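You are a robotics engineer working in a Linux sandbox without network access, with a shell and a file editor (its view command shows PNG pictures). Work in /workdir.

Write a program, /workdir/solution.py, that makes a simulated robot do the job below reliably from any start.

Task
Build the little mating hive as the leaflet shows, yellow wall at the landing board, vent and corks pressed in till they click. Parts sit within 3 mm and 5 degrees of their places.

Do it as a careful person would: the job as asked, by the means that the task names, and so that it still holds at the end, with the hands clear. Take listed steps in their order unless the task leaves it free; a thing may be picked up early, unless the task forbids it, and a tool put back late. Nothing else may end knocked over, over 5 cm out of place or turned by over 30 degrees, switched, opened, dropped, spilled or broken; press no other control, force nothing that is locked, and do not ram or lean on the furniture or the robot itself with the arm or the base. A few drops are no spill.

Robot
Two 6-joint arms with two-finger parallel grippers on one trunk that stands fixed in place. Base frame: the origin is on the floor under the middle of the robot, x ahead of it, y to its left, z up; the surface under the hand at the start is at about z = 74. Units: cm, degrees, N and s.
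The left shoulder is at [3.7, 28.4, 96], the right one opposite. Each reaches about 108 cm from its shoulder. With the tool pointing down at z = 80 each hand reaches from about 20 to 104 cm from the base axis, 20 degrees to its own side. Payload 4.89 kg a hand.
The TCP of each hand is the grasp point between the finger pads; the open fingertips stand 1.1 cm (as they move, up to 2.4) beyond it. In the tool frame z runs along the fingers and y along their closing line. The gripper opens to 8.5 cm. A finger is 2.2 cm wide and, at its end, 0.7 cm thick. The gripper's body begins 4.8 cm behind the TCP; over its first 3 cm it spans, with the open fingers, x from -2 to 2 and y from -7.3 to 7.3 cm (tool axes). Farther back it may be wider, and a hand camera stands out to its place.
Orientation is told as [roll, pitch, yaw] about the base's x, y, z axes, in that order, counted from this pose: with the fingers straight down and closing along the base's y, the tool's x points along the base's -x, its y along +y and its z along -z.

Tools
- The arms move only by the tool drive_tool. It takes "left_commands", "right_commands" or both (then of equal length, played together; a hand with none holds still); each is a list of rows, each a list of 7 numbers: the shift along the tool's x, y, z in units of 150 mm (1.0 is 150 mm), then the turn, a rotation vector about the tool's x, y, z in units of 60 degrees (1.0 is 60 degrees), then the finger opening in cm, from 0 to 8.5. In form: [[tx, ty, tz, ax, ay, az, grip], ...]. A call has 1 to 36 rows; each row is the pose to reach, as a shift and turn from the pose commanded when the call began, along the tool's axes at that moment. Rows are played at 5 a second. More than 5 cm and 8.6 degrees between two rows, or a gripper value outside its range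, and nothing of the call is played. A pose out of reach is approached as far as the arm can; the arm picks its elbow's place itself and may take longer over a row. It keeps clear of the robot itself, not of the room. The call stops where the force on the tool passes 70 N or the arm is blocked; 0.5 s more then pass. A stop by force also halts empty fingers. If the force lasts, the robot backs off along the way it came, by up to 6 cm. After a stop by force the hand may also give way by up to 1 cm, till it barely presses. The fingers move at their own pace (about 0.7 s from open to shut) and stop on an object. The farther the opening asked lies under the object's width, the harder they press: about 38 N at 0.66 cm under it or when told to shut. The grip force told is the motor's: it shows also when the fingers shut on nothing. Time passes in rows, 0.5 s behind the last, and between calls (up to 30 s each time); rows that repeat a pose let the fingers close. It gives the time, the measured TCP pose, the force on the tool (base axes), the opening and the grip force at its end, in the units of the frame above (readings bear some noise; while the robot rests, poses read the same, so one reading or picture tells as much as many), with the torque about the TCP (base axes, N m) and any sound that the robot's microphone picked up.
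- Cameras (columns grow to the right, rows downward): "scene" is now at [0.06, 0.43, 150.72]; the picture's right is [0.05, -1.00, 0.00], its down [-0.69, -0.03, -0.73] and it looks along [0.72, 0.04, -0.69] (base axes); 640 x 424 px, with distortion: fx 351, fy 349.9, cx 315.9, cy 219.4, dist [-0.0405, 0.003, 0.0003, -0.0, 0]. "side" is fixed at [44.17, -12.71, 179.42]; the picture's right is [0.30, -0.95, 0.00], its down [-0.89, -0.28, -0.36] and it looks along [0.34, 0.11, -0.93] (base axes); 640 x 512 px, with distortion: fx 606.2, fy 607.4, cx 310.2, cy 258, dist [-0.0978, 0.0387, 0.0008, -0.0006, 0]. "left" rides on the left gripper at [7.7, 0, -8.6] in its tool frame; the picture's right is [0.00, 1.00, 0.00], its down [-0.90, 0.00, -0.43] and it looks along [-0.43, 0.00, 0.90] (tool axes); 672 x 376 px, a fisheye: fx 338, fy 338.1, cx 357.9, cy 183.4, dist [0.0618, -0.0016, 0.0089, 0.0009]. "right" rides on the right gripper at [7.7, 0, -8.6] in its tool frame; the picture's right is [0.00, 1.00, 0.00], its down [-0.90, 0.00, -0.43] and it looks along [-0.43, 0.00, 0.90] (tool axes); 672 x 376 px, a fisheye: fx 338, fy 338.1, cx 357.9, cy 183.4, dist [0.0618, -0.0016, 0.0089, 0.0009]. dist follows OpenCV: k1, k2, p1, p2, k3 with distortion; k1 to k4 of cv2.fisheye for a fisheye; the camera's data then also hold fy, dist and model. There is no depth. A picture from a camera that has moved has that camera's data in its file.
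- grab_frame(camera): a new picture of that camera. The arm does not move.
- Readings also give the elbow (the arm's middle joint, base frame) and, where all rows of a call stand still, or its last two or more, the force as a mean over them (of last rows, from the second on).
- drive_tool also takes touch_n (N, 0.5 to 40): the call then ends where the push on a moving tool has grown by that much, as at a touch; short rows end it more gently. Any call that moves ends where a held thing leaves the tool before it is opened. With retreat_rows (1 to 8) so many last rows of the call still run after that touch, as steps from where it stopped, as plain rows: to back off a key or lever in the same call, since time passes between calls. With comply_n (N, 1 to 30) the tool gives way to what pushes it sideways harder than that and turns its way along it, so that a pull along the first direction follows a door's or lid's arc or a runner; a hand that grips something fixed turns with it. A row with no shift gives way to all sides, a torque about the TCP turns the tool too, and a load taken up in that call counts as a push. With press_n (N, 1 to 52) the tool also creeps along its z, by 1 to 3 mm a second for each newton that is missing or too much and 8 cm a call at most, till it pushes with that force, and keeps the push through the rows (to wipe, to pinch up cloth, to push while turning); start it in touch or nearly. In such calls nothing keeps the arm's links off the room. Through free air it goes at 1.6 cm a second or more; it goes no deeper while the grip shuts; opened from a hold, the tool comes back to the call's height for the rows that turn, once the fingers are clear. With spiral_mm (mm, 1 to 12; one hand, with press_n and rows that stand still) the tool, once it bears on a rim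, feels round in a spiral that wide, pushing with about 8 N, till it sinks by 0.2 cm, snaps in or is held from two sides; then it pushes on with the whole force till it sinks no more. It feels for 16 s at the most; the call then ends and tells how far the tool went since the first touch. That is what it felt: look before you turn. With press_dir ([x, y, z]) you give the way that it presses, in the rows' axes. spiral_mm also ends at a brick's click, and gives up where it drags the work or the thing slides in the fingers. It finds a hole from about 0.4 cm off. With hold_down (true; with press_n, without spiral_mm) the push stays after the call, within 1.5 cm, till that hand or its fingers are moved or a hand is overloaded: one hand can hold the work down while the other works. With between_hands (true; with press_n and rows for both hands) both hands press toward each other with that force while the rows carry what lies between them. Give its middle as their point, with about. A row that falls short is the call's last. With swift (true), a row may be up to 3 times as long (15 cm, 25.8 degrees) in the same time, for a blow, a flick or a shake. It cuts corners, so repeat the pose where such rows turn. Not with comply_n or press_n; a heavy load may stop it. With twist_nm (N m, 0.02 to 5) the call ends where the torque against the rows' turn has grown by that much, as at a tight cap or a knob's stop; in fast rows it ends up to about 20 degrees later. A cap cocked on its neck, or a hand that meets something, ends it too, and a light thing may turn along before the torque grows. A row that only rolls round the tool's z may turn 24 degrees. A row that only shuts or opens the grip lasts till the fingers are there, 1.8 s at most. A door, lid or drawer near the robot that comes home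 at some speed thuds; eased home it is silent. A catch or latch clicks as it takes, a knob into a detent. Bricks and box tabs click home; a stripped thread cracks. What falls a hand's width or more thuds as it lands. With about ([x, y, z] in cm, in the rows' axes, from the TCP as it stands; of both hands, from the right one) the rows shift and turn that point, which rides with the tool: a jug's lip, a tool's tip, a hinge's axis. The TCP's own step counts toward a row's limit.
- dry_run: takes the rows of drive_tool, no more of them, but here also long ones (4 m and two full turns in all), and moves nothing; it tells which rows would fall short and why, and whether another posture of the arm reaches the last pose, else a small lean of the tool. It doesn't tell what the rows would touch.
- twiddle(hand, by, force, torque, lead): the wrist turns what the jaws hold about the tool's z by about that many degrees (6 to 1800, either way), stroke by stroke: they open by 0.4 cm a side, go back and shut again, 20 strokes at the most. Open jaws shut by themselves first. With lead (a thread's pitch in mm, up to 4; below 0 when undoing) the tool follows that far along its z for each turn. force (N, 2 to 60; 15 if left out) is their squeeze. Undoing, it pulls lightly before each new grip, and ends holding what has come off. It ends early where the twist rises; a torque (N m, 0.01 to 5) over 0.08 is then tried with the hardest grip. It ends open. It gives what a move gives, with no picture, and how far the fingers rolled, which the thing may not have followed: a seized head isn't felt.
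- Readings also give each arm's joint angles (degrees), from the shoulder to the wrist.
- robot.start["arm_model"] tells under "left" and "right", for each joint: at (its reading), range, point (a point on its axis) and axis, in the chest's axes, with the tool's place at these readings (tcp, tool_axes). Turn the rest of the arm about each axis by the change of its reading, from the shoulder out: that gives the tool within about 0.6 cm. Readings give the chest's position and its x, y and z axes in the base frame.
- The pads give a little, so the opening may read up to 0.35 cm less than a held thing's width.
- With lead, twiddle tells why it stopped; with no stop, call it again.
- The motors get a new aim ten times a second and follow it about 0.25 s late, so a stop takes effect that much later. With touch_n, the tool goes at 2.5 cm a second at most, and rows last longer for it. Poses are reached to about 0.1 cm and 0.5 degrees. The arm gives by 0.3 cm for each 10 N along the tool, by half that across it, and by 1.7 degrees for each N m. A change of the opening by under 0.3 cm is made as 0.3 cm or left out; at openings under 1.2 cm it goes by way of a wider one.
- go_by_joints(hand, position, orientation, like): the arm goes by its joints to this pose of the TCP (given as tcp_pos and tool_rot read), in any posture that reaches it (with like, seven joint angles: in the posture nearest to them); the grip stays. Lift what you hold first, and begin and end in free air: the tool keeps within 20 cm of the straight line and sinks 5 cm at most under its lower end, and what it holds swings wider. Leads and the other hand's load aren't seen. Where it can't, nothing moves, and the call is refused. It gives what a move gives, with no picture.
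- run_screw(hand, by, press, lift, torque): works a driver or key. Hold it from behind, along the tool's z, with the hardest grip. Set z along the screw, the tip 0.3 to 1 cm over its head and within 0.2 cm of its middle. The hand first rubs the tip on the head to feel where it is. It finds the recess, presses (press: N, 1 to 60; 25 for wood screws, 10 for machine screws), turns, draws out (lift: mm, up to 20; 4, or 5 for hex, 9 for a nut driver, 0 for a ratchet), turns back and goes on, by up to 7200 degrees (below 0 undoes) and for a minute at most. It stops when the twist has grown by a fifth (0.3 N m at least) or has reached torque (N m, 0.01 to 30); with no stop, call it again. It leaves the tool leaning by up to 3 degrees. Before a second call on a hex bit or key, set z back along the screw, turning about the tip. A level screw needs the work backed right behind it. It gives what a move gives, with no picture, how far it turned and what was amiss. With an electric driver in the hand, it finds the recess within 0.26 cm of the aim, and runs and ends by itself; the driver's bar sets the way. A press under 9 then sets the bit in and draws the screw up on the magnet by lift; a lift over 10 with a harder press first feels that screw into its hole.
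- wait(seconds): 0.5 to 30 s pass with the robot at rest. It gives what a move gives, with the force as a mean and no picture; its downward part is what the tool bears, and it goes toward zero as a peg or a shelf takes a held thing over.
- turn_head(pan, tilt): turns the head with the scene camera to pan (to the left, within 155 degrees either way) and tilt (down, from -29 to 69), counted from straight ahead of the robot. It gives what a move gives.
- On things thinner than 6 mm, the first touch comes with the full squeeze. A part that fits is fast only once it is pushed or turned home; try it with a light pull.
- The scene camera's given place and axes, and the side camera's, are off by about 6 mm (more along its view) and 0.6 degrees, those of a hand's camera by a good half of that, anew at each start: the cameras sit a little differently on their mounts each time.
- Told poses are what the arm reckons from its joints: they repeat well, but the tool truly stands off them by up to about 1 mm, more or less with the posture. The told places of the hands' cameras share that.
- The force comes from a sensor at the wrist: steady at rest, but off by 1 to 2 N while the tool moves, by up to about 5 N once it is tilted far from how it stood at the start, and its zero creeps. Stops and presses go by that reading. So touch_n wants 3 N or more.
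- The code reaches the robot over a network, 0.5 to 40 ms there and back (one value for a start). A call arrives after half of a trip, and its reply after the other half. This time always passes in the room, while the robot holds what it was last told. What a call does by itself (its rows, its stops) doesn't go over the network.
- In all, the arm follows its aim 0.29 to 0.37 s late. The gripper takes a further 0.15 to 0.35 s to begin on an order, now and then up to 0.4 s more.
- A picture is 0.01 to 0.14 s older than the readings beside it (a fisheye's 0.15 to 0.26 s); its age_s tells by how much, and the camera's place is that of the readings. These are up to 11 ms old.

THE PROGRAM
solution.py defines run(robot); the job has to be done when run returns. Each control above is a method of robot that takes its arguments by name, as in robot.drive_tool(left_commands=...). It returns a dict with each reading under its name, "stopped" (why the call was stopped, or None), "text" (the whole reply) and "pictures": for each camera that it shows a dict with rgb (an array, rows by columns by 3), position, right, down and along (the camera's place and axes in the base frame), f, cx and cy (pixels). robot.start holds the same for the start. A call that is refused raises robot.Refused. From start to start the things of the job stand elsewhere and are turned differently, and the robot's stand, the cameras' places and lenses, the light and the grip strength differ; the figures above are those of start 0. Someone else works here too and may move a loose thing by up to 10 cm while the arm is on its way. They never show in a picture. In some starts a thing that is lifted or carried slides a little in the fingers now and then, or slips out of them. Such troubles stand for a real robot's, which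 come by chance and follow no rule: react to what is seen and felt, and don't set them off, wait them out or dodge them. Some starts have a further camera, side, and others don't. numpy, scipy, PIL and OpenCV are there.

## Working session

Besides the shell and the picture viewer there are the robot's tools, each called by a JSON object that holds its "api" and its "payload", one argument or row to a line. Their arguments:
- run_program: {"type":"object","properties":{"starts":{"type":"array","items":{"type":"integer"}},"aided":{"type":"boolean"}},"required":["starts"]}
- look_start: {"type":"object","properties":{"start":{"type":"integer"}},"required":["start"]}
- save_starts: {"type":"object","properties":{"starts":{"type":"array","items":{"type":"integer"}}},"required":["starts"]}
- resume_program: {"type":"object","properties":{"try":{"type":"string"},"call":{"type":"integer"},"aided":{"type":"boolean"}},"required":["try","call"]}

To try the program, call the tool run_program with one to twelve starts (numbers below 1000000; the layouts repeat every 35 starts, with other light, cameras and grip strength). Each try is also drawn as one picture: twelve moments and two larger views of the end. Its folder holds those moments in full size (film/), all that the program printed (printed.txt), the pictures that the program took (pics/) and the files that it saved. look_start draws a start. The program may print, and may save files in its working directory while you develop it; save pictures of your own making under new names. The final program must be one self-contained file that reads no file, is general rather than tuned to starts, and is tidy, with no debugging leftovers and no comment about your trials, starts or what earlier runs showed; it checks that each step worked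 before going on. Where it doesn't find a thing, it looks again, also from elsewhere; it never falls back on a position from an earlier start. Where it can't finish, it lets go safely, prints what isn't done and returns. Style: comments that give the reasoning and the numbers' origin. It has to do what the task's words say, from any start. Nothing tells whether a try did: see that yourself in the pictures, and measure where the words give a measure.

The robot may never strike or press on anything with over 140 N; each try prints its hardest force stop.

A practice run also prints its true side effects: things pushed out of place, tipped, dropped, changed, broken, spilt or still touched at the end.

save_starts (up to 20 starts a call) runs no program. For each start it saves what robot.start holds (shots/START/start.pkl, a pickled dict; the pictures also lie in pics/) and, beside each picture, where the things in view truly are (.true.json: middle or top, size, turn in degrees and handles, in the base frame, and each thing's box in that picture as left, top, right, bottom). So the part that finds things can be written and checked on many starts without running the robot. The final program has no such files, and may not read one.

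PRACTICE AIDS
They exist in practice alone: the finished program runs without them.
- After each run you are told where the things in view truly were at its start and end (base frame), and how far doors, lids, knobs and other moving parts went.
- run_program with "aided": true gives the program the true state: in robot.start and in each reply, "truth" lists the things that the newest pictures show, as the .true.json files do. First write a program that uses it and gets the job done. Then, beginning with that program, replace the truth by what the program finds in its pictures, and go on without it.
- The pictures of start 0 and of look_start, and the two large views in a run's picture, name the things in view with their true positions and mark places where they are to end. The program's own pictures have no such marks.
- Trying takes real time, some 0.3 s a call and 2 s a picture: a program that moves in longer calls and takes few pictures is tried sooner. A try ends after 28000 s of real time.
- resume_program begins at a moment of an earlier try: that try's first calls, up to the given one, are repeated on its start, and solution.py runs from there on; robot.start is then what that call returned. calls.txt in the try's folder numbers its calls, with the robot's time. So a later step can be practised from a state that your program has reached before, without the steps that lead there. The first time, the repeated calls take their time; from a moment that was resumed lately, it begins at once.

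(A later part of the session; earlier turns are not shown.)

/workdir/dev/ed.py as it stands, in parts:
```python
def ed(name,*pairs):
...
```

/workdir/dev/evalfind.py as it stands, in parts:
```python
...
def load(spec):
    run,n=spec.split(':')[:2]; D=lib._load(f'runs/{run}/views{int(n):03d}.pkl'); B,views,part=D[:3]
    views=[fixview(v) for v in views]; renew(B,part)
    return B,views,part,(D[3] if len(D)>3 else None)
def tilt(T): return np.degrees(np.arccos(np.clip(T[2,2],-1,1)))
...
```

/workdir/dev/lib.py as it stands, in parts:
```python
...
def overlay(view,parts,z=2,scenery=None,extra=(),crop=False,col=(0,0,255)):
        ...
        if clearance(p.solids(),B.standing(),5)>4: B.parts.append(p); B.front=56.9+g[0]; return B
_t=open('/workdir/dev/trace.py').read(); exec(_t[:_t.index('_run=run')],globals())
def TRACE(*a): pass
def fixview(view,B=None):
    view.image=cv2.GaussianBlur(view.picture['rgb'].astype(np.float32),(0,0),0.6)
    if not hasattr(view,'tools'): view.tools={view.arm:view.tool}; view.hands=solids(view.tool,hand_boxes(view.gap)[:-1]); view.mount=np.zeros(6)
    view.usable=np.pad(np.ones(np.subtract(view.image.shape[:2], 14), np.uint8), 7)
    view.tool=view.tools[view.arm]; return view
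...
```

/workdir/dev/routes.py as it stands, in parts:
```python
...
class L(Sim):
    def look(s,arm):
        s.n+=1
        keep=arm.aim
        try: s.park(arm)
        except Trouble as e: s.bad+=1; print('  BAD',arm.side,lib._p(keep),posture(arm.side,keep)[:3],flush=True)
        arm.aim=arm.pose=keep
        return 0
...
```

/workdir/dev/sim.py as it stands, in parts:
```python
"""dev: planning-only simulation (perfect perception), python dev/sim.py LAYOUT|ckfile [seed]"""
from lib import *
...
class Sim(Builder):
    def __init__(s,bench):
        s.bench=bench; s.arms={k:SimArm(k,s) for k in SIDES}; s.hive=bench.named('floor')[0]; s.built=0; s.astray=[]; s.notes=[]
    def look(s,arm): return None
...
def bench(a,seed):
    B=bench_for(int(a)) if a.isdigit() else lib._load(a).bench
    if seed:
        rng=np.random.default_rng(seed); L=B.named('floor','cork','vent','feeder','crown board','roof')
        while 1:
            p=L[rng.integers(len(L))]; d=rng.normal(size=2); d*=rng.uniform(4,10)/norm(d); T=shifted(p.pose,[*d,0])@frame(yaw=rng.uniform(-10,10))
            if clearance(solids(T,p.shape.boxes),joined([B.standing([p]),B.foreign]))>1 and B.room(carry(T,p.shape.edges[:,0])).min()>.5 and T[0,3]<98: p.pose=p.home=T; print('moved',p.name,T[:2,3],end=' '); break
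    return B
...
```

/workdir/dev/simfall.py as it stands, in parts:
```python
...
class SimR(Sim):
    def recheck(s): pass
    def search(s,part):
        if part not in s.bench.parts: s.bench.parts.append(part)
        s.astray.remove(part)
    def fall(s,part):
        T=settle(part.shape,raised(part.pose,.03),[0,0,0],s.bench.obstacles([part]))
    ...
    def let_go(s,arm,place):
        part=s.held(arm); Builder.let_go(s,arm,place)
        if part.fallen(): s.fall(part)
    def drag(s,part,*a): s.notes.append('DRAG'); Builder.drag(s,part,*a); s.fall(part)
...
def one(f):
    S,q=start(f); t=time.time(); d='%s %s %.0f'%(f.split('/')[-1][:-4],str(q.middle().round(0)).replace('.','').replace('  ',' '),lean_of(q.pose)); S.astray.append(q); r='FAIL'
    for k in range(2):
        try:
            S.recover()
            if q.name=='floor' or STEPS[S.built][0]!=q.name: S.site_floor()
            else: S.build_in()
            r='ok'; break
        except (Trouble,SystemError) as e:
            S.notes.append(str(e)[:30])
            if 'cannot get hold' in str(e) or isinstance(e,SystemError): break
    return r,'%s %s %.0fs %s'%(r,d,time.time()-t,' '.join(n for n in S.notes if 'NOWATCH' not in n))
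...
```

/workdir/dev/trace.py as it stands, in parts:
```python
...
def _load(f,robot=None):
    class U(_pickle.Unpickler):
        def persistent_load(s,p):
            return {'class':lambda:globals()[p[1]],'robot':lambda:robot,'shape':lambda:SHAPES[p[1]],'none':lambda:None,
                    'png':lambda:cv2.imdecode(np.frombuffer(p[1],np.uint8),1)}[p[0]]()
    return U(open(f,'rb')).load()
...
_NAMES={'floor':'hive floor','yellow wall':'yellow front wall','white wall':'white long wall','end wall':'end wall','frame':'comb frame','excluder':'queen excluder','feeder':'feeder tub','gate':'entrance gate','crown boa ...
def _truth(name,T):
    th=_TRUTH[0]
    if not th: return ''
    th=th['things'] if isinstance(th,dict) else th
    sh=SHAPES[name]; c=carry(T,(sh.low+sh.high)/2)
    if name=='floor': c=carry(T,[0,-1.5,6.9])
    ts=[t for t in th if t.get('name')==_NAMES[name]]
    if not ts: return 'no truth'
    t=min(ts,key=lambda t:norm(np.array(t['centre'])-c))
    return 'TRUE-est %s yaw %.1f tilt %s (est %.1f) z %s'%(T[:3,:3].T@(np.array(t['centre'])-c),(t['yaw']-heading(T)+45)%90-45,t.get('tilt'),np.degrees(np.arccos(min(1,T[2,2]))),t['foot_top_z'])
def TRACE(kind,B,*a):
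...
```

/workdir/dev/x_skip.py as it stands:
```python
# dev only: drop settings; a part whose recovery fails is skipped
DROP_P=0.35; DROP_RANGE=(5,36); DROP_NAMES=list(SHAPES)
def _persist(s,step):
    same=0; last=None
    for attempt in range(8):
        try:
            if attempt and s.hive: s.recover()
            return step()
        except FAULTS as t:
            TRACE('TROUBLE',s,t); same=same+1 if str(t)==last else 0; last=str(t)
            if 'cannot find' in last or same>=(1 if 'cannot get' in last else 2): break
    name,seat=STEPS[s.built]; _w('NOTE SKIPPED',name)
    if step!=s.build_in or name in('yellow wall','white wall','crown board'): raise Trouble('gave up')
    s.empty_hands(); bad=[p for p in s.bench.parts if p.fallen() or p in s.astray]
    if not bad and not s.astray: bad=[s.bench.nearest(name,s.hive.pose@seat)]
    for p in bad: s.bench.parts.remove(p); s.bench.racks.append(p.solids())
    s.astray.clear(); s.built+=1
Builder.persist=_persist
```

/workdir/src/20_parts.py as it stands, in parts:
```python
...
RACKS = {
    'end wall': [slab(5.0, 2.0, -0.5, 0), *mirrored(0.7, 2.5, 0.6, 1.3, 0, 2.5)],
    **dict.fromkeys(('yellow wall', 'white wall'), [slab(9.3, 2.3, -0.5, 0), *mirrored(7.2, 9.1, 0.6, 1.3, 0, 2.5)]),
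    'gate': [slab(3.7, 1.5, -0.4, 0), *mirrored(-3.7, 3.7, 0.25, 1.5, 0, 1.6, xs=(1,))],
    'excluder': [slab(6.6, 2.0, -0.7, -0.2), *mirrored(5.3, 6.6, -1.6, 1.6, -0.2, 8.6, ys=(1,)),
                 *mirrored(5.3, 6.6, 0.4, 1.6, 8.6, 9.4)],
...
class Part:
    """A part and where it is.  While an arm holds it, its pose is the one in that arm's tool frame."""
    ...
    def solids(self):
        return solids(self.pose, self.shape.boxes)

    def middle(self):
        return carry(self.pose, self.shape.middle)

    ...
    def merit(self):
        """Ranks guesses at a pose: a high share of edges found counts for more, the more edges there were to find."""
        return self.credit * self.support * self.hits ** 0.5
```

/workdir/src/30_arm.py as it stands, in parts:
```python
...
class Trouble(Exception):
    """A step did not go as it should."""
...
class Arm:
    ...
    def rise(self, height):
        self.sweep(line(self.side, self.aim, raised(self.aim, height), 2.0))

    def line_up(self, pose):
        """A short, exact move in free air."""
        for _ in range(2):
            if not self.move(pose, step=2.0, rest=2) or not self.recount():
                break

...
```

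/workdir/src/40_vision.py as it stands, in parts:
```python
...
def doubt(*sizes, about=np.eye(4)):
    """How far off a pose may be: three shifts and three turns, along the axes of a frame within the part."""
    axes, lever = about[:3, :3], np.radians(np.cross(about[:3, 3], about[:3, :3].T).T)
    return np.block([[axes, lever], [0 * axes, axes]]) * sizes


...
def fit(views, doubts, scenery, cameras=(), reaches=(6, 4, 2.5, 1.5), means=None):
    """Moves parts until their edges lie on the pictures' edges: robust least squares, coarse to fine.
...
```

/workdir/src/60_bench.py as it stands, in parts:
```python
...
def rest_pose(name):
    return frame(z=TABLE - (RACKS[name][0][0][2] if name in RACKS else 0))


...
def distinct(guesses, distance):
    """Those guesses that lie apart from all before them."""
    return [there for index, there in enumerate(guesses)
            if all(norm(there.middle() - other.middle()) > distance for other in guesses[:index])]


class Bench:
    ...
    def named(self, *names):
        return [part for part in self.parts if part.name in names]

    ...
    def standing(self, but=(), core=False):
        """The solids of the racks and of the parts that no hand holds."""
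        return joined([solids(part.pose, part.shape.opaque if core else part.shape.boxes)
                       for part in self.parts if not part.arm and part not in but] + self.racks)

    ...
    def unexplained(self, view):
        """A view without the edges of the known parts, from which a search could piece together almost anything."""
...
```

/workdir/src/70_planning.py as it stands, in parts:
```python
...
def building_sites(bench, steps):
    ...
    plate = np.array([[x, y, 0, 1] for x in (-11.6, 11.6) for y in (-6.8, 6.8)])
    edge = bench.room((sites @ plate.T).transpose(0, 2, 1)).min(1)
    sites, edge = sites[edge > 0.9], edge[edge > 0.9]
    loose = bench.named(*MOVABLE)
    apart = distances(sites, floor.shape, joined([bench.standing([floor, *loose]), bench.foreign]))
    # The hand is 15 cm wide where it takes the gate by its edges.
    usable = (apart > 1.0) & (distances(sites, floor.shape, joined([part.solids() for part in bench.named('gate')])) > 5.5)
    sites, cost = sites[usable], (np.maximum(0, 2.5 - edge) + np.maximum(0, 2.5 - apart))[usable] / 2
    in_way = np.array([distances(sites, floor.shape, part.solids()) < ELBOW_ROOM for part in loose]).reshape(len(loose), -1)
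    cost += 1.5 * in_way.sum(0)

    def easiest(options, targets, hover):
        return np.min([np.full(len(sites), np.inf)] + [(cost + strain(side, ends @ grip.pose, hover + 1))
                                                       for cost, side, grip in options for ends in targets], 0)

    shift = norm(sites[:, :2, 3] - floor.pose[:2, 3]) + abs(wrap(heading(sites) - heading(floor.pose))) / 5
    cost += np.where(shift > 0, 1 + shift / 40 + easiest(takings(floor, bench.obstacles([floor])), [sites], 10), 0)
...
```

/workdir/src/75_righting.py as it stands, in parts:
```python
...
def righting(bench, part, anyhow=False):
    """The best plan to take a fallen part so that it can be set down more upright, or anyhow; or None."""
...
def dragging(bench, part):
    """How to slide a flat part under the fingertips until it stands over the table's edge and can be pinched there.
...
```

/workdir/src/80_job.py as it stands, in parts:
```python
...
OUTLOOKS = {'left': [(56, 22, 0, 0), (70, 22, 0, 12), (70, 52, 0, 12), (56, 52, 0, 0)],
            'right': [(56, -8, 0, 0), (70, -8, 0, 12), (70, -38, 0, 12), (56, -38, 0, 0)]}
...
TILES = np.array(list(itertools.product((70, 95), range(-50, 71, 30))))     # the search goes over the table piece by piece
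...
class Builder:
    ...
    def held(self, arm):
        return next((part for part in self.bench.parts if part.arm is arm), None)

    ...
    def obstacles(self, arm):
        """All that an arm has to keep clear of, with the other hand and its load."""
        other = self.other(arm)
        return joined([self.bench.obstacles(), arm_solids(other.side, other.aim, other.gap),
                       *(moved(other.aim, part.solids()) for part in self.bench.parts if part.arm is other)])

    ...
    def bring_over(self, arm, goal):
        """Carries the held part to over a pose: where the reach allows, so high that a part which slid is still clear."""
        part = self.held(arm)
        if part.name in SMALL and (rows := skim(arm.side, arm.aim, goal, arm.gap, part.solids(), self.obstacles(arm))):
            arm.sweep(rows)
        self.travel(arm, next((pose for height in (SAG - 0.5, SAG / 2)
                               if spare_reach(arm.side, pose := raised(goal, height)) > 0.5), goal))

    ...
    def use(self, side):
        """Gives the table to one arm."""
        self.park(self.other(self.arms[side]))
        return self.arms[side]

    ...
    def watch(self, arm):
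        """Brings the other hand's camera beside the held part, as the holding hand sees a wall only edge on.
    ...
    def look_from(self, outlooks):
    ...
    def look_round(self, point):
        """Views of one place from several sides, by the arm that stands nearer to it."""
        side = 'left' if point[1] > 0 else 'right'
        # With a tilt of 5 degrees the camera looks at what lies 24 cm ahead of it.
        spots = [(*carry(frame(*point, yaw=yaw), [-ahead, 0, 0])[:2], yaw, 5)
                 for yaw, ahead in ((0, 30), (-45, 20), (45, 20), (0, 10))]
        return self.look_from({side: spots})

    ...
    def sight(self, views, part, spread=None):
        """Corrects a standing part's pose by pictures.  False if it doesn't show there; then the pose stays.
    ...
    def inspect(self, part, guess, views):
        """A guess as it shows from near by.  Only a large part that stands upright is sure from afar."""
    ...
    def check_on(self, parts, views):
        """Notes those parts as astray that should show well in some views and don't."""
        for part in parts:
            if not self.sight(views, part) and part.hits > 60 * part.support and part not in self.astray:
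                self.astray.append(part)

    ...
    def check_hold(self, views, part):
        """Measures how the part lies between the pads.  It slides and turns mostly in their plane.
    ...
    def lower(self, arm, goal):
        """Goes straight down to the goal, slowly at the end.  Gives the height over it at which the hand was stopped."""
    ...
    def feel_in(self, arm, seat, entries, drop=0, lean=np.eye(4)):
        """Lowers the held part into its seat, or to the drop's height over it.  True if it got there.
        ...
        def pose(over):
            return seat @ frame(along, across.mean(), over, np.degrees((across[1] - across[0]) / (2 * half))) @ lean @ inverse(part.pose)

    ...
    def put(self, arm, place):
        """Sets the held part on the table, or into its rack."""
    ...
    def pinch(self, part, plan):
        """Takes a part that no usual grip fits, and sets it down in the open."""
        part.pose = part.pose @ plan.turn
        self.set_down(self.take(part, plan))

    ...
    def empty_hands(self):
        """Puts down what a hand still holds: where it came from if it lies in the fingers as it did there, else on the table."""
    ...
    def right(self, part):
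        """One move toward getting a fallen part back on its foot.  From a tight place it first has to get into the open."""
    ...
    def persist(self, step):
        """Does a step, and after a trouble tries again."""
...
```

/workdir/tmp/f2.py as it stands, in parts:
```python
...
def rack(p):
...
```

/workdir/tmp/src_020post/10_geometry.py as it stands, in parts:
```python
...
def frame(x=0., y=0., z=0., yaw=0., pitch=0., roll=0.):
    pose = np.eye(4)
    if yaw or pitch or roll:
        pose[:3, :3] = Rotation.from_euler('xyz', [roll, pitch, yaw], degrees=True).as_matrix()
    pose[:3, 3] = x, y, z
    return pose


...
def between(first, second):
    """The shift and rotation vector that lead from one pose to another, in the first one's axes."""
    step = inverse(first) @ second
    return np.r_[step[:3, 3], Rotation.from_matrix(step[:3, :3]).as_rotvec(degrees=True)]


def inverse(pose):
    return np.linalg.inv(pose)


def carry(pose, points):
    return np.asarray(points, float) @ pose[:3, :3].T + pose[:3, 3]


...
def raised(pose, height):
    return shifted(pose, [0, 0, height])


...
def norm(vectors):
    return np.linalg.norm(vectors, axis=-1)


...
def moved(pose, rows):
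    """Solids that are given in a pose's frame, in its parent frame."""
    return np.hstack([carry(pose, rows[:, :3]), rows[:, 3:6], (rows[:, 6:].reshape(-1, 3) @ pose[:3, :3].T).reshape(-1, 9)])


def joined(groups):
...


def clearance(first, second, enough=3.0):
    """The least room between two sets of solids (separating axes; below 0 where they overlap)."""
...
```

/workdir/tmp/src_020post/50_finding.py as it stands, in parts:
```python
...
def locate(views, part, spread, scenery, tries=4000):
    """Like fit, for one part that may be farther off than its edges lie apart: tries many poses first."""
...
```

```bash
cd /workdir && grep -H -B1 "not where it should be" runs/01[3-79]_*/log.txt runs/02*/log.txt | grep -v '^--' | cut -c1-220 | head -40; grep -il "moved\|someone" runs/*/calls.txt runs/*/printed.txt | head
```

```text
runs/013_start0/log.txt- 49   sight#49 floor  sup 0.19 hits 104 [-0.05  0.58  0.02  0.01  0.   -2.08] TRUE-est [ 0.07  3.02 -0.02] yaw 2.9 tilt 0 (est 0.0) z [74.0, 87.8]
runs/013_start0/log.txt: 49    TROUBLE the floor is not where it should be
runs/013_start0/log.txt-558   sight#558 floor  sup 0.00 hits 0 [ 0.  0.  0.  0.  0. -0.] TRUE-est [ 0.14 -0.07  0.  ] yaw 0.1 tilt 0 (est 0.0) z [74.0, 87.8]
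runs/013_start0/log.txt:558    TROUBLE the floor is not where it should be
runs/013_start1/log.txt-520   sight#520 floor  sup 0.00 hits 0 [0. 0. 0. 0. 0. 0.] TRUE-est [-0.   -0.05  0.  ] yaw 0.4 tilt 0 (est 0.0) z [74.0, 87.8]
runs/013_start1/log.txt:520    TROUBLE the floor is not where it should be
runs/013_start2/log.txt- 48   sight#48 floor  sup 0.11 hits 101 [ 0.4  -0.57 -0.06  0.02  0.08 -2.16] TRUE-est [ 0.03 -6.36  0.06] yaw 8.5 tilt 0 (est 0.1) z [74.0, 87.8]
runs/013_start2/log.txt: 48    TROUBLE the floor is not where it should be
runs/013_start3/log.txt- 26   sight#26 vent  sup 0.00 hits 0 [ 0.02 -0.    0.    0.   -0.    0.  ] TRUE-est [ 3.43  5.81 -0.  ] yaw -12.0 tilt 0 (est 0.0) z [74.0, 76.0]
runs/013_start3/log.txt: 26    TROUBLE the vent is not where it should be
runs/013_start4/log.txt- 27   sight#27 feeder  sup 0.15 hits 27 [-0.54 -0.52  0.02  0.    0.   -0.06] TRUE-est [-6.1   0.16 -0.02] yaw -0.3 tilt 0 (est 0.0) z [74.0, 83.4]
runs/013_start4/log.txt: 27    TROUBLE the feeder is not where it should be
runs/013_start7/log.txt-458   sight#458 floor  sup 0.00 hits 0 [ 0.  0.  0.  0.  0. -0.] TRUE-est [ 0.02 -0.06  0.  ] yaw 0.4 tilt 0 (est 0.0) z [74.0, 87.8]
runs/013_start7/log.txt:458    TROUBLE the floor is not where it should be
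runs/013_start8/log.txt- 33   sight#33 floor  sup 0.05 hits 44 [ 0.44  0.56  0.03 -0.01 -0.   -2.15] TRUE-est [ 6.96 -1.75 -0.03] yaw 2.8 tilt 0 (est 0.0) z [74.0, 87.8]
runs/013_start8/log.txt: 33    TROUBLE the floor is not where it should be
runs/013_start9/log.txt-494   sight#494 floor  sup 0.00 hits 0 [0. 0. 0. 0. 0. 0.] TRUE-est [ 0.03 -0.2   0.  ] yaw -0.2 tilt 0 (est 0.0) z [74.0, 87.8]
runs/013_start9/log.txt:494    TROUBLE the floor is not where it should be
runs/015_start14/log.txt- 27   sight#27 vent  sup 0.00 hits 0 [-0.  0.  0.  0. -0.  0.] TRUE-est [ 0.69 -6.79 -0.  ] yaw 25.0 tilt 0 (est 0.0) z [74.0, 76.0]
runs/015_start14/log.txt: 27    TROUBLE the vent is not where it should be
runs/015_start15/log.txt- 20   sight#20 feeder  sup 0.02 hits 3 [-0.27 -0.33 -0.    0.   -0.   -0.15] TRUE-est [ 2.58 -7.64  0.  ] yaw -5.5 tilt 0 (est 0.0) z [74.0, 83.4]
runs/015_start15/log.txt: 20    TROUBLE the feeder is not where it should be
runs/015_start18/log.txt-429   sight#429 cork  sup 0.00 hits 0 [ 0.47 -0.03  0.    0.    0.   -0.  ] TRUE-est [  3.04 -62.55  11.3 ] yaw -26.0 tilt 0 (est 0.0) z [85.3, 87.3]
runs/015_start18/log.txt:429    TROUBLE the cork is not where it should be
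runs/017_start16/log.txt-704   sight#704 floor  sup 0.08 hits 37 [ 0.36 -0.11 -0.    0.   -0.   -0.18] TRUE-est [-27.34 -21.54 -74.  ] yaw 43.5 tilt 0 (est 0.0) z [0.0, 13.8]
runs/017_start16/log.txt:704    TROUBLE the floor is not where it should be
runs/017_start24/log.txt-372   sight#372 gate  sup 0.23 hits 41 [-0.15  0.6  -0.01 -0.   -0.   -0.03] TRUE-est [ 0.2   2.31 -2.59] yaw 1.0 tilt 90 (est 0.0) z [74.0, 74.4]
runs/017_start24/log.txt:372    TROUBLE the gate is not where it should be
runs/019_start10/log.txt- 25   sight#25 floor  sup 0.20 hits 187 [ 0.72  0.26 -0.    0.    0.   -2.93] TRUE-est [ 1.36 -2.56  0.  ] yaw 3.7 tilt 0 (est 0.0) z [74.0, 87.8]
runs/019_start10/log.txt: 25    TROUBLE the floor is not where it should be
runs/019_start16/log.txt- 20   sight#20 feeder  sup 0.10 hits 17 [-0.43  0.13  0.    0.    0.   -0.27] TRUE-est [-2.58  5.84 -0.  ] yaw 0.1 tilt 0 (est 0.0) z [74.0, 83.4]
runs/019_start16/log.txt: 20    TROUBLE the feeder is not where it should be
runs/019_start8/log.txt-515   sight#515 cork  sup 0.29 hits 31 + [-0.    0.02  0.    0.   -0.    0.05] TRUE-est [-0.01  0.11  0.1 ] yaw -7.7 tilt 0 (est 0.0) z [85.4, 87.4]
runs/019_start8/log.txt:515    TROUBLE the cork is not where it should be
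runs/020_start109/log.txt-136   sight#136 vent  sup 0.31 hits 32 [ 0.13  0.37 -0.51 -1.8   0.45 -0.14] TRUE-est [-17.99 -49.38  41.27] yaw -29.0 tilt 180 (est 85.8) z [74.0, 76.0]
runs/020_start109/log.txt:136    TROUBLE the vent is not where it should be
runs/020_start110/log.txt-845   sight#845 roof  sup 0.10 hits 19 [-0.06 -0.29  0.    0.    0.    4.87] TRUE-est [ 6.89 -1.98  0.03] yaw -5.1 tilt 0 (est 0.0) z [74.0, 79.8]
runs/020_start110/log.txt:845    TROUBLE the roof is not where it should be
runs/022_start122/log.txt-784   sight#784 cork  sup 0.11 hits 10 [-0.   -0.07  0.03  0.07 -0.03 -0.06] TRUE-est [-70.61  64.09   7.29] yaw -26.5 tilt 93 (est 129.6) z [-0.6, 3.6]
runs/022_start122/log.txt:784    TROUBLE the cork is not where it should be
runs/006_start1/printed.txt
```

```bash
cd /workdir && cat > /tmp/slips.py <<'E'
import glob,re
for d in sorted(glob.glob('/workdir/runs/0[12]*')):
    try: L=open(d+'/log.txt').read().split('\n')
    except FileNotFoundError: continue
    out=[]; last=''; n0=0
    for i,l in enumerate(L):
        if ' PLAN ' in l: last=l.split('PLAN')[1].split('(')[0].strip(); n0=int(l.split()[0])
        if 'TROUBLE the part slipped' in l and not any('INDUCED' in x for x in L[max(0,i-4):i]): out.append('%s+%d'%(last,int(l.split()[0])-n0))
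    n=sum(' PLAN ' in l for l in L)
    if n>3: print(d.split('/')[-1],n,*out,end=' | ')
E
python3 /tmp/slips.py
```

```text
010_start3 5 | 011_start3 6 | 011_start33 5 | 012_start3 8 | 012_start33 17 | 013_start0 20 | 013_start1 18 | 013_start10 5 | 013_start11 19 excluder+6 frame+6 | 013_start2 9 | 013_start3 10 end wall+7 end wall+90 | 013_start4 5 vent+7 | 013_start5 4 | 013_start6 17 | 013_start7 18 | 013_start9 18 | 015_start12 18 | 015_start13 9 white wall+7 yellow wall+8 | 015_start14 20 | 015_start15 19 | 015_start16 20 | 015_start17 19 feeder+6 | 015_start18 19 | 015_start19 5 end wall+6 | 015_start20 20 | 015_start21 7 | 015_start22 19 | 015_start23 19 crown board+7 | 017_start16 11 | 017_start21 13 | 017_start24 10 end wall+6 | 018_start26 19 floor+7 | 018_start27 19 floor+7 | 018_start28 19 feeder+7 | 018_start29 18 | 019_start10 18 | 019_start16 19 | 019_start24 14 frame+7 | 019_start27 23 frame+7 roof+7 roof+8 | 019_start30 17 | 019_start31 21 feeder+7 yellow wall+6 feeder+7 | 019_start32 20 end wall+7 crown board+6 | 019_start34 18 | 019_start4 17 | 019_start8 20 | 020_start107 12 | 020_start108 17 yellow wall+6 | 020_start109 22 | 020_start110 29 | 020_start111 22 | 020_start112 8 | 020_start116 28 | 022_start122 24 | 022_start123 15 white wall+21 end wall+6 white wall+7 white wall+7 white wall+7 | 022_start124 29 | 022_start125 25 | 022_start126 8 | 022_start127 14 vent+7 yellow wall+6 | 
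```

```bash
cd /workdir && cp -r src tmp/src_022 && cat dev/ed.py && cat dev/evalfind.py
```

```text
def ed(name,*pairs):
    import glob
    p=glob.glob('/workdir/src/%s*.py'%name)[0] if name[0].isdigit() else '/workdir/'+name; s=open(p).read()
    for a,b in zip(pairs[::2],pairs[1::2]):
        if isinstance(a,tuple):
            i=s.index(a[0]); j=s.index(a[1],i) if a[1] else len(s); s=s[:i]+b+s[j:]
        else:
            assert s.count(a)==1,(s.count(a),a); s=s.replace(a,b)
    open(p,'w').write(s)
"""Runs Bench.guesses on saved search views: evalfind.py run:NNN ..."""
from lib import *
import lib,re
def renew(B,part=None):
    for p in [*B.bench.parts,*([part] if part else [])]:
        if p.name!='floor': p.shape=SHAPES[p.name]
        else: p.shape.middle,p.shape.radius=SHAPES['floor'].middle,SHAPES['floor'].radius
    if not hasattr(B.bench,'front'): B.bench.front=AREA[0][0]+CELL*np.median((B.bench.margins>0)[(B.bench.margins>0).any(1)].argmax(1))-.6; B.bench.racks={p:solids(p.home,RACKS[p.name]) for p in B.bench.racks}
    if isinstance(B.bench.racks,dict): B.bench.racks=list(B.bench.racks.values())
def load(spec):
    run,n=spec.split(':')[:2]; D=lib._load(f'runs/{run}/views{int(n):03d}.pkl'); B,views,part=D[:3]
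    views=[fixview(v) for v in views]; renew(B,part)
    return B,views,part,(D[3] if len(D)>3 else None)
def tilt(T): return np.degrees(np.arccos(np.clip(T[2,2],-1,1)))
if __name__=='__main__':
  ims=[]
  for spec in sys.argv[1:]:
    B,views,part,th=load(spec); t=time.time(); c=part.pose[:2,3]
    G=B.bench.guesses(part,views,(c-22,c+22),[part.home])
    print(spec,part.name,len(views),'t %.0f'%(time.time()-t),[(x['centre'],x['tilt']) for x in th or [] if x['name']==lib._NAMES[part.name]])
    for p in G[:4]: print('    sup %.2f hits %3d merit %.1f'%(p.support,p.hits,p.merit()),p.middle(),'tilt %.0f'%tilt(p.pose))
    ims.append(np.hstack([cv2.resize(overlay(v,G[:1],z=3,scenery=B.bench.scenery,crop=True),(300,240)) for v in (views*4)[:4]]))
  cv2.imwrite('tmp/g1.png',np.vstack(ims))
```

```bash
cd /workdir && cat > tmp/e1.py <<'E'
from ed import ed
ed('60',
'''    def named(self, *names):
        return [part for part in self.parts if part.name in names]

    def nearest(self, name, pose):
        return min(self.named(name), key=lambda part: norm(part.pose[:3, 3] - pose[:3, 3]), default=None)
''','''    def named(self, *names):
        """The parts of some kinds, without the fallen ones."""
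        return [part for part in self.parts if part.name in names and not part.fallen()]

    def nearest(self, name, pose, but=()):
        return min((part for part in self.named(name) if part not in but),
                   key=lambda part: norm(part.pose[:3, 3] - pose[:3, 3]), default=None)
''',
'''        others, fixed = self.obstacles(), self.obstacles(self.parts)
''','''        others, fixed = self.obstacles(), self.obstacles([part for part in self.parts if part.support < SURE])
''',
'''            # It has to rest on something.  It may overlap a loose part, which it may have pushed aside.
''','''            # It has to rest on something.  It may overlap a part that shows badly, as it may have pushed that aside.
''',
'''        # The more a pose is free to move, the more edges it finds anywhere.
        for group, credit in ((standing, 1.15), (square, 1.12)):
            for there in group:
                there.credit = credit
''','''        # The more a pose is free to move, the more edges it finds anywhere.  A board hardly ever lands on its head.
        for group, credit in ((standing, 1.15), (square, 1.12), (leaning, 1.0)):
            for there in group:
                there.credit = credit * (0.8 if there.name in RACKS and there.pose[2, 2] < -0.9 else 1)
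''',
'''AREA = (45, -70), (112, 85)                 # the part of the room that the hands can work in
''','''AREA = (45, -70), (112, 85)                 # the part of the room that the hands can work in
SURE = 0.5                                  # a false guess hardly ever finds this share of its edges
''')
ed('80',
'''SURE = 0.5                                  # no false guess finds this share of its edges
''','',
'''        self.astray = []                    # parts that are not where they were thought to be
''','''        self.astray = []                    # parts that are not where they were thought to be
        self.passed = set()                 # parts that cannot be found or stood up for now
''',
('''    def search(self, part):''','''    def check_on('''),
'''    def search(self, part):
        """Looks for a part that was moved or has fallen: round its last place, then all over the table.  True if found."""
        point, views, found, known = part.middle()[:2], [], [], part in self.bench.parts
        if known:
            self.bench.parts.remove(part)
        near = [other for other in self.bench.parts if norm(other.middle()[:2] - point) < 20]
        # A part that no hand has moved is rather hidden by a fallen one than gone.
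        for wide in (False,) if known and any(other.fallen() for other in near) else (False, True):
            views += self.look_from(OUTLOOKS) if wide else self.look_round(point)
            TRACE('views', self, views, part, _TRUTH[0])
            for other in self.bench.parts:
                self.sight(views, other)
            guesses = [guess for middle in (TILES if wide else [point]) for guess in self.guesses(part, views, middle, 22)]
            fresh = distinct(found + sorted(guesses, key=Part.merit, reverse=True), 3.0)
            for guess in [guess for guess in fresh if guess not in found and guess.support > 0.3][:4 if wide else 2]:
                TRACE('guess', self, guess)
                if all(other.support < SURE for other in found):
                    found.append(self.inspect(part, guess, views))
                    TRACE('guess', self, found[-1])
            best = max((guess for guess in found if guess.support > 0.4), key=Part.merit, default=None)
            if best and best.support > SURE:
                break
        if best or known:
            self.bench.parts.append(part)
        if best:
            part.pose, part.support = best.pose, best.support
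            self.astray.remove(part)
            self.check_on([other for other in self.bench.parts if other is not part
                           and (other in near or norm(other.middle() - part.middle()) < 15)], views)
        return bool(best)

''',
('''    def put(self, arm, place):''','''        self.let_go(arm, place)
        if part.fallen():'''),
'''    def put(self, arm, place):
        """Sets the held part on the table, or into its rack."""
        part = self.held(arm)
        entry = RACKS[part.name][-1][1][2] if part.name in RACKS and np.allclose(place[2], rest_pose(part.name)[2], atol=0.05) else 0
        hover = max(3, entry + 1.6)
        for _ in range(3):
            self.bring_over(self.use(arm.side), raised(place, hover) @ inverse(part.pose))
            self.check_hold([self.look(each) for each in self.watch(arm)], part)
            goal = place @ inverse(part.pose)
            arm.line_up(raised(goal, hover))
            if self.feel_in(arm, place, [entry]) if entry else self.lower(arm, goal) < 0.8:
                break
            arm.rise(goal[2, 3] + hover - arm.aim[2, 3])
        else:
            raise Trouble('cannot set the %s down' % part.name)
''',
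'''        part = self.bench.nearest(name, self.hive.pose @ seat)
        if self.off_seat''','''        part = self.bench.nearest(name, self.hive.pose @ seat, self.astray)
        if not part or self.hive in self.passed:
            raise Trouble('the %s is lost, or lies where no hand gets hold of it' % ('floor' if part else name))
        if self.off_seat''',
('''    def right(self, part):''','''    def persist('''),
'''    def right(self, part):
        """One move toward getting a fallen part back on its foot, out of a tight place first.  False if there is none."""
        plan = righting(self.bench, part)
        in_open = clearance(part.solids(), self.bench.standing([part])) > 0.5
        way = not plan and in_open and dragging(self.bench, part)
        plan = plan or not way and righting(self.bench, part, anyhow=True)
        if plan:
            self.pinch(part, plan)
        elif way := way or dragging(self.bench, part):
            self.drag(part, *way)
        return bool(plan or way)

    def recover(self):
        """Frees the hands, finds out how things stand and stands up what has fallen.

        A part that is hidden or hemmed in is passed over, and tried again whenever another one has been moved.
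        """
        self.empty_hands()
        if self.passed.issuperset(self.astray):
            self.recheck()
        self.passed = set()
        for _ in range(14):
            astray = [part for part in self.astray if part not in self.passed]
            fallen = [part for part in self.bench.parts if part.fallen() and part not in self.passed]
            if not astray and not fallen:
                return
            part = astray[0] if astray else max(fallen, key=lambda part: part.middle()[2])
            if not (self.search(part) if astray else self.right(part)):
                self.passed.add(part)
            elif not astray:
                self.passed.clear()
        raise Trouble('things are still out of order')

''',
'''        for attempt in range(8):''','''        for attempt in range(10):''')
E
./py tmp/e1.py && grep -n "named(" src/*.py
```

```text
src/60_bench.py:38:    def named(self, *names):
src/60_bench.py:43:        return min((part for part in self.named(name) if part not in but),
src/60_bench.py:167:        return [name for index, name in enumerate(BILL) if BILL[:index].count(name) >= len(self.named(name))]
src/70_planning.py:227:    trial, hive = copy.copy(bench), Part('floor', site, bench.named('floor')[0].shape)
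src/70_planning.py:232:            obstacles = trial.obstacles([part, *trial.named(*MOVABLE)])
src/70_planning.py:247:    floor = bench.named('floor')[0]
src/70_planning.py:253:    loose = bench.named(*MOVABLE)
src/70_planning.py:256:    usable = (apart > 1.0) & (distances(sites, floor.shape, joined([part.solids() for part in bench.named('gate')])) > 5.5)
src/70_planning.py:277:        for part in bench.named(name):
src/70_planning.py:281:            cost += (np.minimum(best, 3) if name in MOVABLE else best) / len(bench.named(name))
src/80_job.py:161:        self.hive = self.bench.named('floor')[0]
src/80_job.py:447:        loose = [other for other in self.bench.named(*MOVABLE) if other is not part]
src/80_job.py:463:            if stays or self.plan(self.hive, site, 3.0, self.bench.named(*MOVABLE)):
```

```bash
cd /workdir && cat > tmp/e2.py <<'E'
from ed import ed
ed('80',
'''        if not part or self.hive in self.passed:
            raise Trouble('the %s is lost, or lies where no hand gets hold of it' % ('floor' if part else name))
''','''        if not part:
            raise Trouble('the %s is lost, or lies where no hand gets hold of it' % name)
''',
'''            if not astray and not fallen:
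                return
''','''            if not astray and not fallen:
                break
''',
'''                self.passed.clear()
        raise Trouble('things are still out of order')
''','''                self.passed.clear()
        if astray or fallen or self.hive in self.passed:
            raise Trouble('things are still out of order')
''',
'''            for other in self.bench.parts:
                self.sight(views, other)
''','''            for other in self.bench.parts if wide else near:
                self.sight(views, other)
''')
ed('70','.reshape(len(loose), -1)','.reshape(len(loose), len(sites))')
ed('dev/x_skip.py',"if 'cannot find' in last or same>=(1 if 'cannot get' in last else 2): break","if same>=(1 if 'is lost' in last else 3): break",
 "s.astray.clear(); s.built+=1","s.astray.clear(); s.passed.clear(); s.built+=1",
 "for p in bad: s.bench.parts.remove(p); s.bench.racks.append(p.solids())","for p in filter(None,bad): s.bench.parts.remove(p); s.bench.racks.append(p.solids())")
ed('dev/sim.py',"s.astray=[]; s.notes=[]","s.astray=[]; s.notes=[]; s.passed=set()")
ed('dev/simfall.py',"        s.astray.remove(part)\n","        s.astray.remove(part); return True\n","if 'cannot get hold' in str(e) or","if 'is lost' in str(e) or")
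ed('dev/trace.py',"np.arccos(min(1,T[2,2]))","np.arccos(np.clip(T[2,2],-1,1))")
E
./py tmp/e2.py && cat > tmp/t1.py <<'E'
from evalfind import *
for spec in sys.argv[1:]:
    B,views,part,th=load(spec); t=time.time(); c=part.middle()[:2]; B.passed=set()
    for o in B.bench.parts: B.sight(views,o)
    G=[g for m in (TILES if len(views)>5 else [c]) for g in B.guesses(part,views,m,22)]; G=distinct(sorted(G,key=Part.merit,reverse=True),3)
    print(spec,part.name,len(views),'t %.0f'%(time.time()-t),[(x['centre'],x['tilt']) for x in th or [] if x['name']==lib._NAMES[part.name]])
    for p in G[:4]: print('    sup %.2f hits %3d merit %.1f'%(p.support,p.hits,p.merit()),p.middle(),'tilt %.0f'%tilt(p.pose))
E
ls runs/022_start123/views* runs/022_start124/views* runs/022_start122/views7* | tr '\n' ' '; (./py tmp/t1.py 022_start123:126 022_start124:367 > tmp/o0.txt 2>&1 &) ; ./py tmp/t1.py  022_start126:265 022_start126:283 022_start122:745 > tmp/o1.txt 2>&1; sleep 5; cat tmp/o0.txt tmp/o1.txt
```

```text
runs/022_start122/views710.pkl runs/022_start122/views718.pkl runs/022_start122/views745.pkl runs/022_start122/views788.pkl runs/022_start123/views049.pkl runs/022_start123/views111.pkl runs/022_start123/views126.pkl runs/022_start123/views181.pkl runs/022_start123/views259.pkl runs/022_start123/views333.pkl runs/022_start123/views348.pkl runs/022_start124/views049.pkl runs/022_start124/views066.pkl runs/022_start124/views174.pkl runs/022_start124/views221.pkl runs/022_start124/views330.pkl runs/022_start124/views367.pkl runs/022_start124/views401.pkl runs/022_start124/views580.pkl runs/022_start124/views750.pkl runs/022_start124/views783.pkl 022_start123:126 white wall 2 t 16 [([84.4, -1.4, 79.3], 5)]
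    sup 0.73 hits  72 merit 6.2 [84.46 -1.25 79.34] tilt 5
022_start124:367 gate 12 t 150 [([65.2, 21.4, 76.8], 180)]
    sup 0.56 hits 660 merit 12.9 [65.19 21.38 76.8 ] tilt 180
    sup 0.67 hits 234 merit 10.2 [81.82 62.24 82.62] tilt 90
    sup 0.81 hits  73 merit 7.0 [ 63.63 -32.55  80.07] tilt 88
    sup 0.21 hits 143 merit 2.5 [65.59  5.32 79.61] tilt 93
022_start126:265 white wall 12 t 181 [([86.6, -18.9, 81.7], 88)]
    sup 0.47 hits 707 merit 12.4 [ 86.49 -21.44  83.79] tilt 89
    sup 0.44 hits 259 merit 7.1 [81.27 51.82 81.86] tilt 38
    sup 0.29 hits 412 merit 5.8 [ 86.48 -25.48  87.02] tilt 91
    sup 0.21 hits 320 merit 3.8 [ 88.68 -25.75  84.69] tilt 97
022_start126:283 frame 4 t 11 [([87.0, -23.4, 80.0], 0), ([87.0, -25.4, 80.0], 0), ([87.0, -29.0, 80.0], 0), ([87.0, -32.6, 80.0], 0)]
    sup 0.10 hits  20 merit 0.5 [ 86.92 -22.02  80.  ] tilt 0
022_start122:745 cork 12 t 170 [([66.1, -14.6, 1.5], 93)]
    sup 0.46 hits 204 merit 6.5 [100.56 -63.42  76.09] tilt 130
    sup 0.39 hits 142 merit 4.7 [75.47 24.46 77.51] tilt 65
    sup 0.35 hits  35 merit 2.1 [ 58.3  -38.55  84.28] tilt 89
    sup 0.34 hits  35 merit 2.0 [ 58.38 -45.34  82.26] tilt 88
```

```bash
cd /workdir && cat > tmp/t2.py <<'E'
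from evalfind import *
B,views,part,th=load('022_start126:265'); B.passed=set()
B2,close,p2,guess,_,th=lib._load('runs/022_start126/close275.pkl')
T=guess.pose; body=solids(T,part.shape.opaque)
for o in B.bench.parts:
    b=o.pose; B.sight(views,o); c=clearance(body,o.solids())
    if c<3: print(o.name,o.middle(),'sup %.2f'%o.support,between(b,o.pose),'clear %.2f'%c)
print('racks',clearance(body,joined(B.bench.racks)))
g=Part(part.name,T); fit(views,{g:doubt(.3,.3,.3,2,2,2)},B.bench.scenery); print(g.support,g.hits,g.merit())
for m in TILES[[0,1,2,5,6,7]]:
    t=time.time(); G=B.guesses(part,views,m,22); print(m,['%.2f %d %s'%(p.support,p.hits,p.middle()) for p in G[:2]],'%.0f'%(time.time()-t))
B.bench.parts.append(g)
cv2.imwrite('tmp/g1.png',np.vstack([np.hstack([overlay(fixview(v),[g],z=1,scenery=B.bench.scenery) for v in vs]) for vs in (close[:2],views[:2])]))
E
./py tmp/t2.py
```

```text
yellow wall [ 84.31 -10.27  79.3 ] sup 0.71 [ 0.02 -0.05  0.    0.    0.   -0.15] clear -0.05
frame [ 86.99 -25.45  80.  ] sup 0.21 [0. 0. 0. 0. 0. 0.] clear 1.17
frame [ 87.02 -21.86  80.  ] sup 0.11 [ 0.  0.  0.  0.  0. -0.] clear -1.15
racks -0.3283686144832252
0.6571547801135448 1268.3087256191413 23.403464988633424
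[ 70 -50] ['0.15 106 [ 69.21 -42.27  81.54]', '0.08 49 [ 71.85 -32.57  80.4 ]'] 21
[ 70 -20] ['0.29 412 [ 86.48 -25.48  87.02]', '0.28 414 [ 86.52 -25.42  86.96]'] 22
[70 10] ['0.09 61 [67.21 10.56 86.3 ]', '0.08 60 [67.21 10.63 86.34]'] 18
[ 95 -50] ['0.08 49 [ 71.85 -32.57  80.4 ]', '0.05 96 [84.61 -6.1  79.3 ]'] 16
[ 95 -20] ['0.47 707 [ 86.49 -21.44  83.79]', '0.38 551 [ 86.56 -21.64  83.89]'] 19
[95 10] ['0.06 159 [86.17  5.28 78.84]', '0.08 49 [ 71.85 -32.57  80.4 ]'] 18
```

View /workdir/tmp/g1.png

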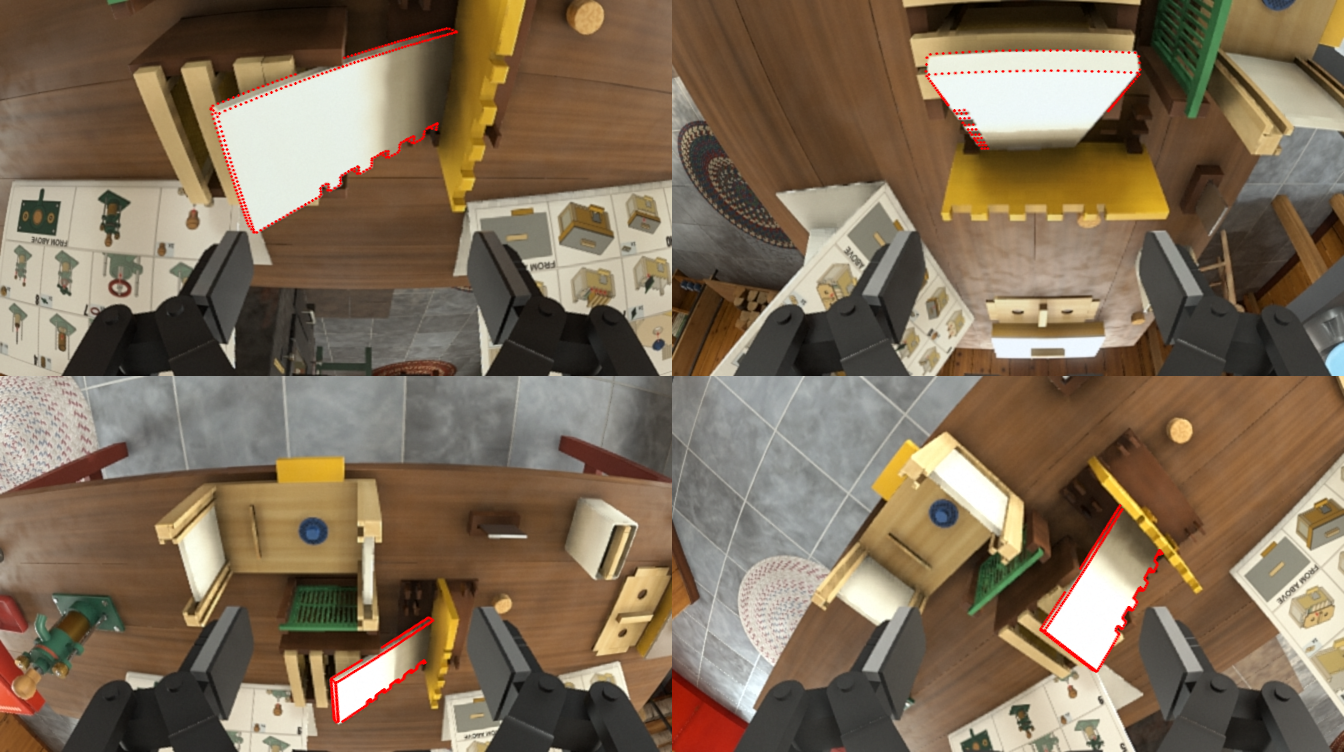

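```bash
cd /workdir && cat > dev/evalall.py <<'E'
"""dev: near searches of saved runs against the truth: evalall.py out.txt globs..."""
from evalfind import *
def one(f):
    run,n=f.split('/')[-2],f[-7:-4]
    try: B,views,part,th=load(run+':'+n)
    except Exception as e: return None
    if len(views)>4 or not th or not views: return None
    th=th['things'] if isinstance(th,dict) else th
    ts=[x for x in th if x['name']==lib._NAMES[part.name]]
    if not ts: return None
    t=time.time(); c=part.middle()[:2]; B.passed=set(); B.hive=B.hive
    for o in B.bench.parts:
        if not hasattr(o,'credit'): o.credit=1
        if norm(o.middle()[:2]-c)<20: B.sight(views,o)
    G=distinct(B.guesses(part,views,c,22),3)
    def err(p): return min((norm(np.array(x['centre'])-(carry(p.pose,[0,-1.5,6.9]) if p.name=='floor' else p.middle())),abs(x['tilt']-tilt(p.pose))) for x in ts)
    if not G: return 'BAD %s:%s %s none'%(run,n,part.name)
    e=err(G[0]); ok=e[0]<.8 and (e[1]<15 or part.name=='end wall')
    return '%s %s:%s %s t%.0f '%('ok' if ok else 'BAD',run,n,part.name,time.time()-t)+' '.join('[s%.2f h%d e%.1f/%.0f]'%(p.support,p.hits,*err(p)) for p in G[:2])
if __name__=='__main__':
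    from multiprocessing import Pool
    with open(sys.argv[1],'w') as o:
        for l in Pool(2).imap(one,[f for g in sys.argv[2:] for f in sorted(glob.glob(g))]):
            if l: print(l,file=o,flush=True)
E
ls runs/02[02]_*/views*.pkl runs/019_*/views*.pkl | wc -l; timeout 570 ./py dev/evalall.py tmp/ea0.txt 'runs/02[02]_*/views*.pkl'; cut -d' ' -f1 tmp/ea0.txt | sort | uniq -c
```

```text
96
     15 BAD
     25 ok
```

```bash
cd /workdir && grep BAD tmp/ea0.txt
```

```text
BAD 022_start122:064 floor t18 [s0.36 h1142 e3.0/7] [s0.07 h244 e13.3/34]
BAD 022_start122:453 excluder t12 [s0.34 h129 e6.6/64] [s0.14 h46 e12.6/79]
BAD 022_start122:602 frame t12 [s0.54 h167 e1.3/15] [s0.05 h18 e7.0/0]
BAD 022_start122:718 cork t8 [s0.19 h45 e87.4/2] [s0.01 h1 e80.1/93]
BAD 022_start122:788 cork t6 [s0.39 h39 e95.2/93] [s0.00 h0 e80.1/93]
BAD 022_start124:049 floor t20 [s0.24 h550 e5.9/1] [s0.17 h338 e3.6/11]
BAD 022_start124:580 frame t18 [s0.35 h111 e1.2/75] [s0.25 h84 e3.2/0]
BAD 022_start124:750 cork t13 [s0.69 h212 e22.4/95] [s0.03 h9 e10.7/0]
BAD 022_start124:783 cork t12 [s0.59 h188 e14.6/0] [s0.02 h6 e10.7/0]
BAD 022_start125:236 yellow wall t19 [s0.43 h498 e0.7/117] [s0.17 h156 e5.6/107]
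BAD 022_start125:602 cork t9 [s0.56 h227 e54.0/180] [s0.13 h11 e9.9/0]
BAD 022_start125:635 cork t9 [s0.58 h206 e59.5/90] [s0.17 h8 e9.8/0]
BAD 022_start126:051 feeder t12 [s0.39 h135 e1.8/32] [s0.01 h3 e12.3/90]
BAD 022_start126:247 white wall t14 [s0.39 h103 e20.0/12] [s0.07 h50 e13.3/88]
BAD 022_start126:283 frame t10 [s0.10 h20 e1.4/0]
```

```bash
cd /workdir && cat > tmp/e3.py <<'E'
from ed import ed
ed('60',
'''        for there in rough[:2] * 3:         # a fit may have caught on the wrong ones of some parallel edges
            locate(views, there, 1.4 * spread, self.scenery)
''','''        # A fit may have caught on the wrong ones of some parallel edges, or lie far off along its right ones.
        slides = [doubt(*0.2 + axis * shape.radius / 2.5, *[10 / shape.radius] * 3, about=frame(*shape.middle)) for axis in np.eye(3)]
        for there, wider in itertools.product(rough[:2], [1.4 * spread, *slides] * 2):
            locate(views, there, wider, self.scenery, 2500)
''')
E
./py tmp/e3.py; cat > tmp/t3.py <<'E'
from evalall import *
from multiprocessing import Pool
for l in Pool(2).imap(one,['runs/022_start%s/views%s.pkl'%tuple(a.split(':')) for a in sys.argv[1:]]): print(l,flush=True)
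E
./py tmp/t3.py 122:064 122:453 124:049 124:580 125:236 126:051 126:247; ./py tmp/t2.py | tail -6
```

```text
BAD 022_start122:064 floor t23 [s0.68 h2265 e3.0/1] [s0.21 h524 e13.1/88]
BAD 022_start122:453 excluder t14 [s0.36 h134 e8.0/63] [s0.33 h131 e4.2/56]
BAD 022_start124:049 floor t21 [s0.24 h562 e5.9/1] [s0.17 h338 e3.6/11]
BAD 022_start124:580 frame t15 [s0.36 h135 e2.7/19] [s0.35 h111 e1.2/75]
BAD 022_start125:236 yellow wall t15 [s0.43 h497 e0.7/117] [s0.17 h156 e5.6/107]
BAD 022_start126:051 feeder t13 [s0.40 h137 e1.8/31] [s0.01 h3 e12.3/90]
BAD 022_start126:247 white wall t15 [s0.39 h103 e20.0/12] [s0.07 h50 e13.3/88]
[ 70 -50] ['0.08 49 [ 71.85 -32.57  80.4 ]', '0.05 96 [84.61 -6.1  79.3 ]'] 18
[ 70 -20] ['0.43 661 [ 86.55 -21.5   83.74]', '0.36 527 [ 86.6  -21.3   83.55]'] 26
[70 10] ['0.08 49 [ 71.85 -32.57  80.4 ]', '0.05 96 [84.61 -6.1  79.3 ]'] 28
[ 95 -50] ['0.08 49 [ 71.85 -32.57  80.4 ]', '0.05 96 [84.61 -6.1  79.3 ]'] 23
[ 95 -20] ['0.43 654 [ 86.58 -21.52  83.7 ]', '0.43 655 [ 86.57 -21.53  83.71]'] 29
[95 10] ['0.06 159 [86.17  5.28 78.84]', '0.08 49 [ 71.85 -32.57  80.4 ]'] 27
```

```bash
cd /workdir && cat > tmp/t2.py <<'E'
from evalfind import *
B,views,part,th=load('022_start126:265'); B.passed=set()
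B2,close,p2,guess,_,th=lib._load('runs/022_start126/close275.pkl')
T=guess.pose; shape=part.shape
for o in B.bench.parts: B.sight(views,o)
U=[B.bench.unexplained(v) for v in views]
g=Part(part.name,T); fit(U,{g:doubt(.3,.3,.3,2,2,2)},B.bench.scenery); print(g.support,g.hits,g.merit(),g.pose)
G=B.guesses(part,views,TILES[6],22); b=G[0]; print(b.support,b.hits,b.pose,between(g.pose,b.pose))
slides = [doubt(*0.2 + axis * shape.radius / 2.5, *[10 / shape.radius] * 3, about=frame(*shape.middle)) for axis in np.eye(3)]
for s in slides: locate(U,b,s,B.bench.scenery,2500); print(b.support,b.hits,between(g.pose,b.pose))
E
./py tmp/t2.py
```

```text
0.6786231688680454 968.0559503902667 21.1144081412215 [[ -0.02   0.01   1.    81.74]
 [ -0.76  -0.65  -0.01 -18.96]
 [  0.65  -0.76   0.02  81.61]
 [  0.     0.     0.     1.  ]]
0.4285963142273755 654.037975510975 [[ -0.     0.02   1.    81.79]
 [ -0.77  -0.63   0.01 -21.56]
 [  0.63  -0.77   0.01  83.63]
 [  0.     0.     0.     1.  ]] [ 3.28  0.15  0.11  0.1  -0.9   1.  ]
0.6953780604987716 964.4893699117962 [-0.   -0.    0.   -0.03 -0.02  0.02]
0.6790463931924673 970.0177726754395 [ 0.   -0.   -0.   -0.01 -0.    0.  ]
0.6770473775802984 965.1310367407154 [ 0.   -0.   -0.    0.01  0.01  0.  ]
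```

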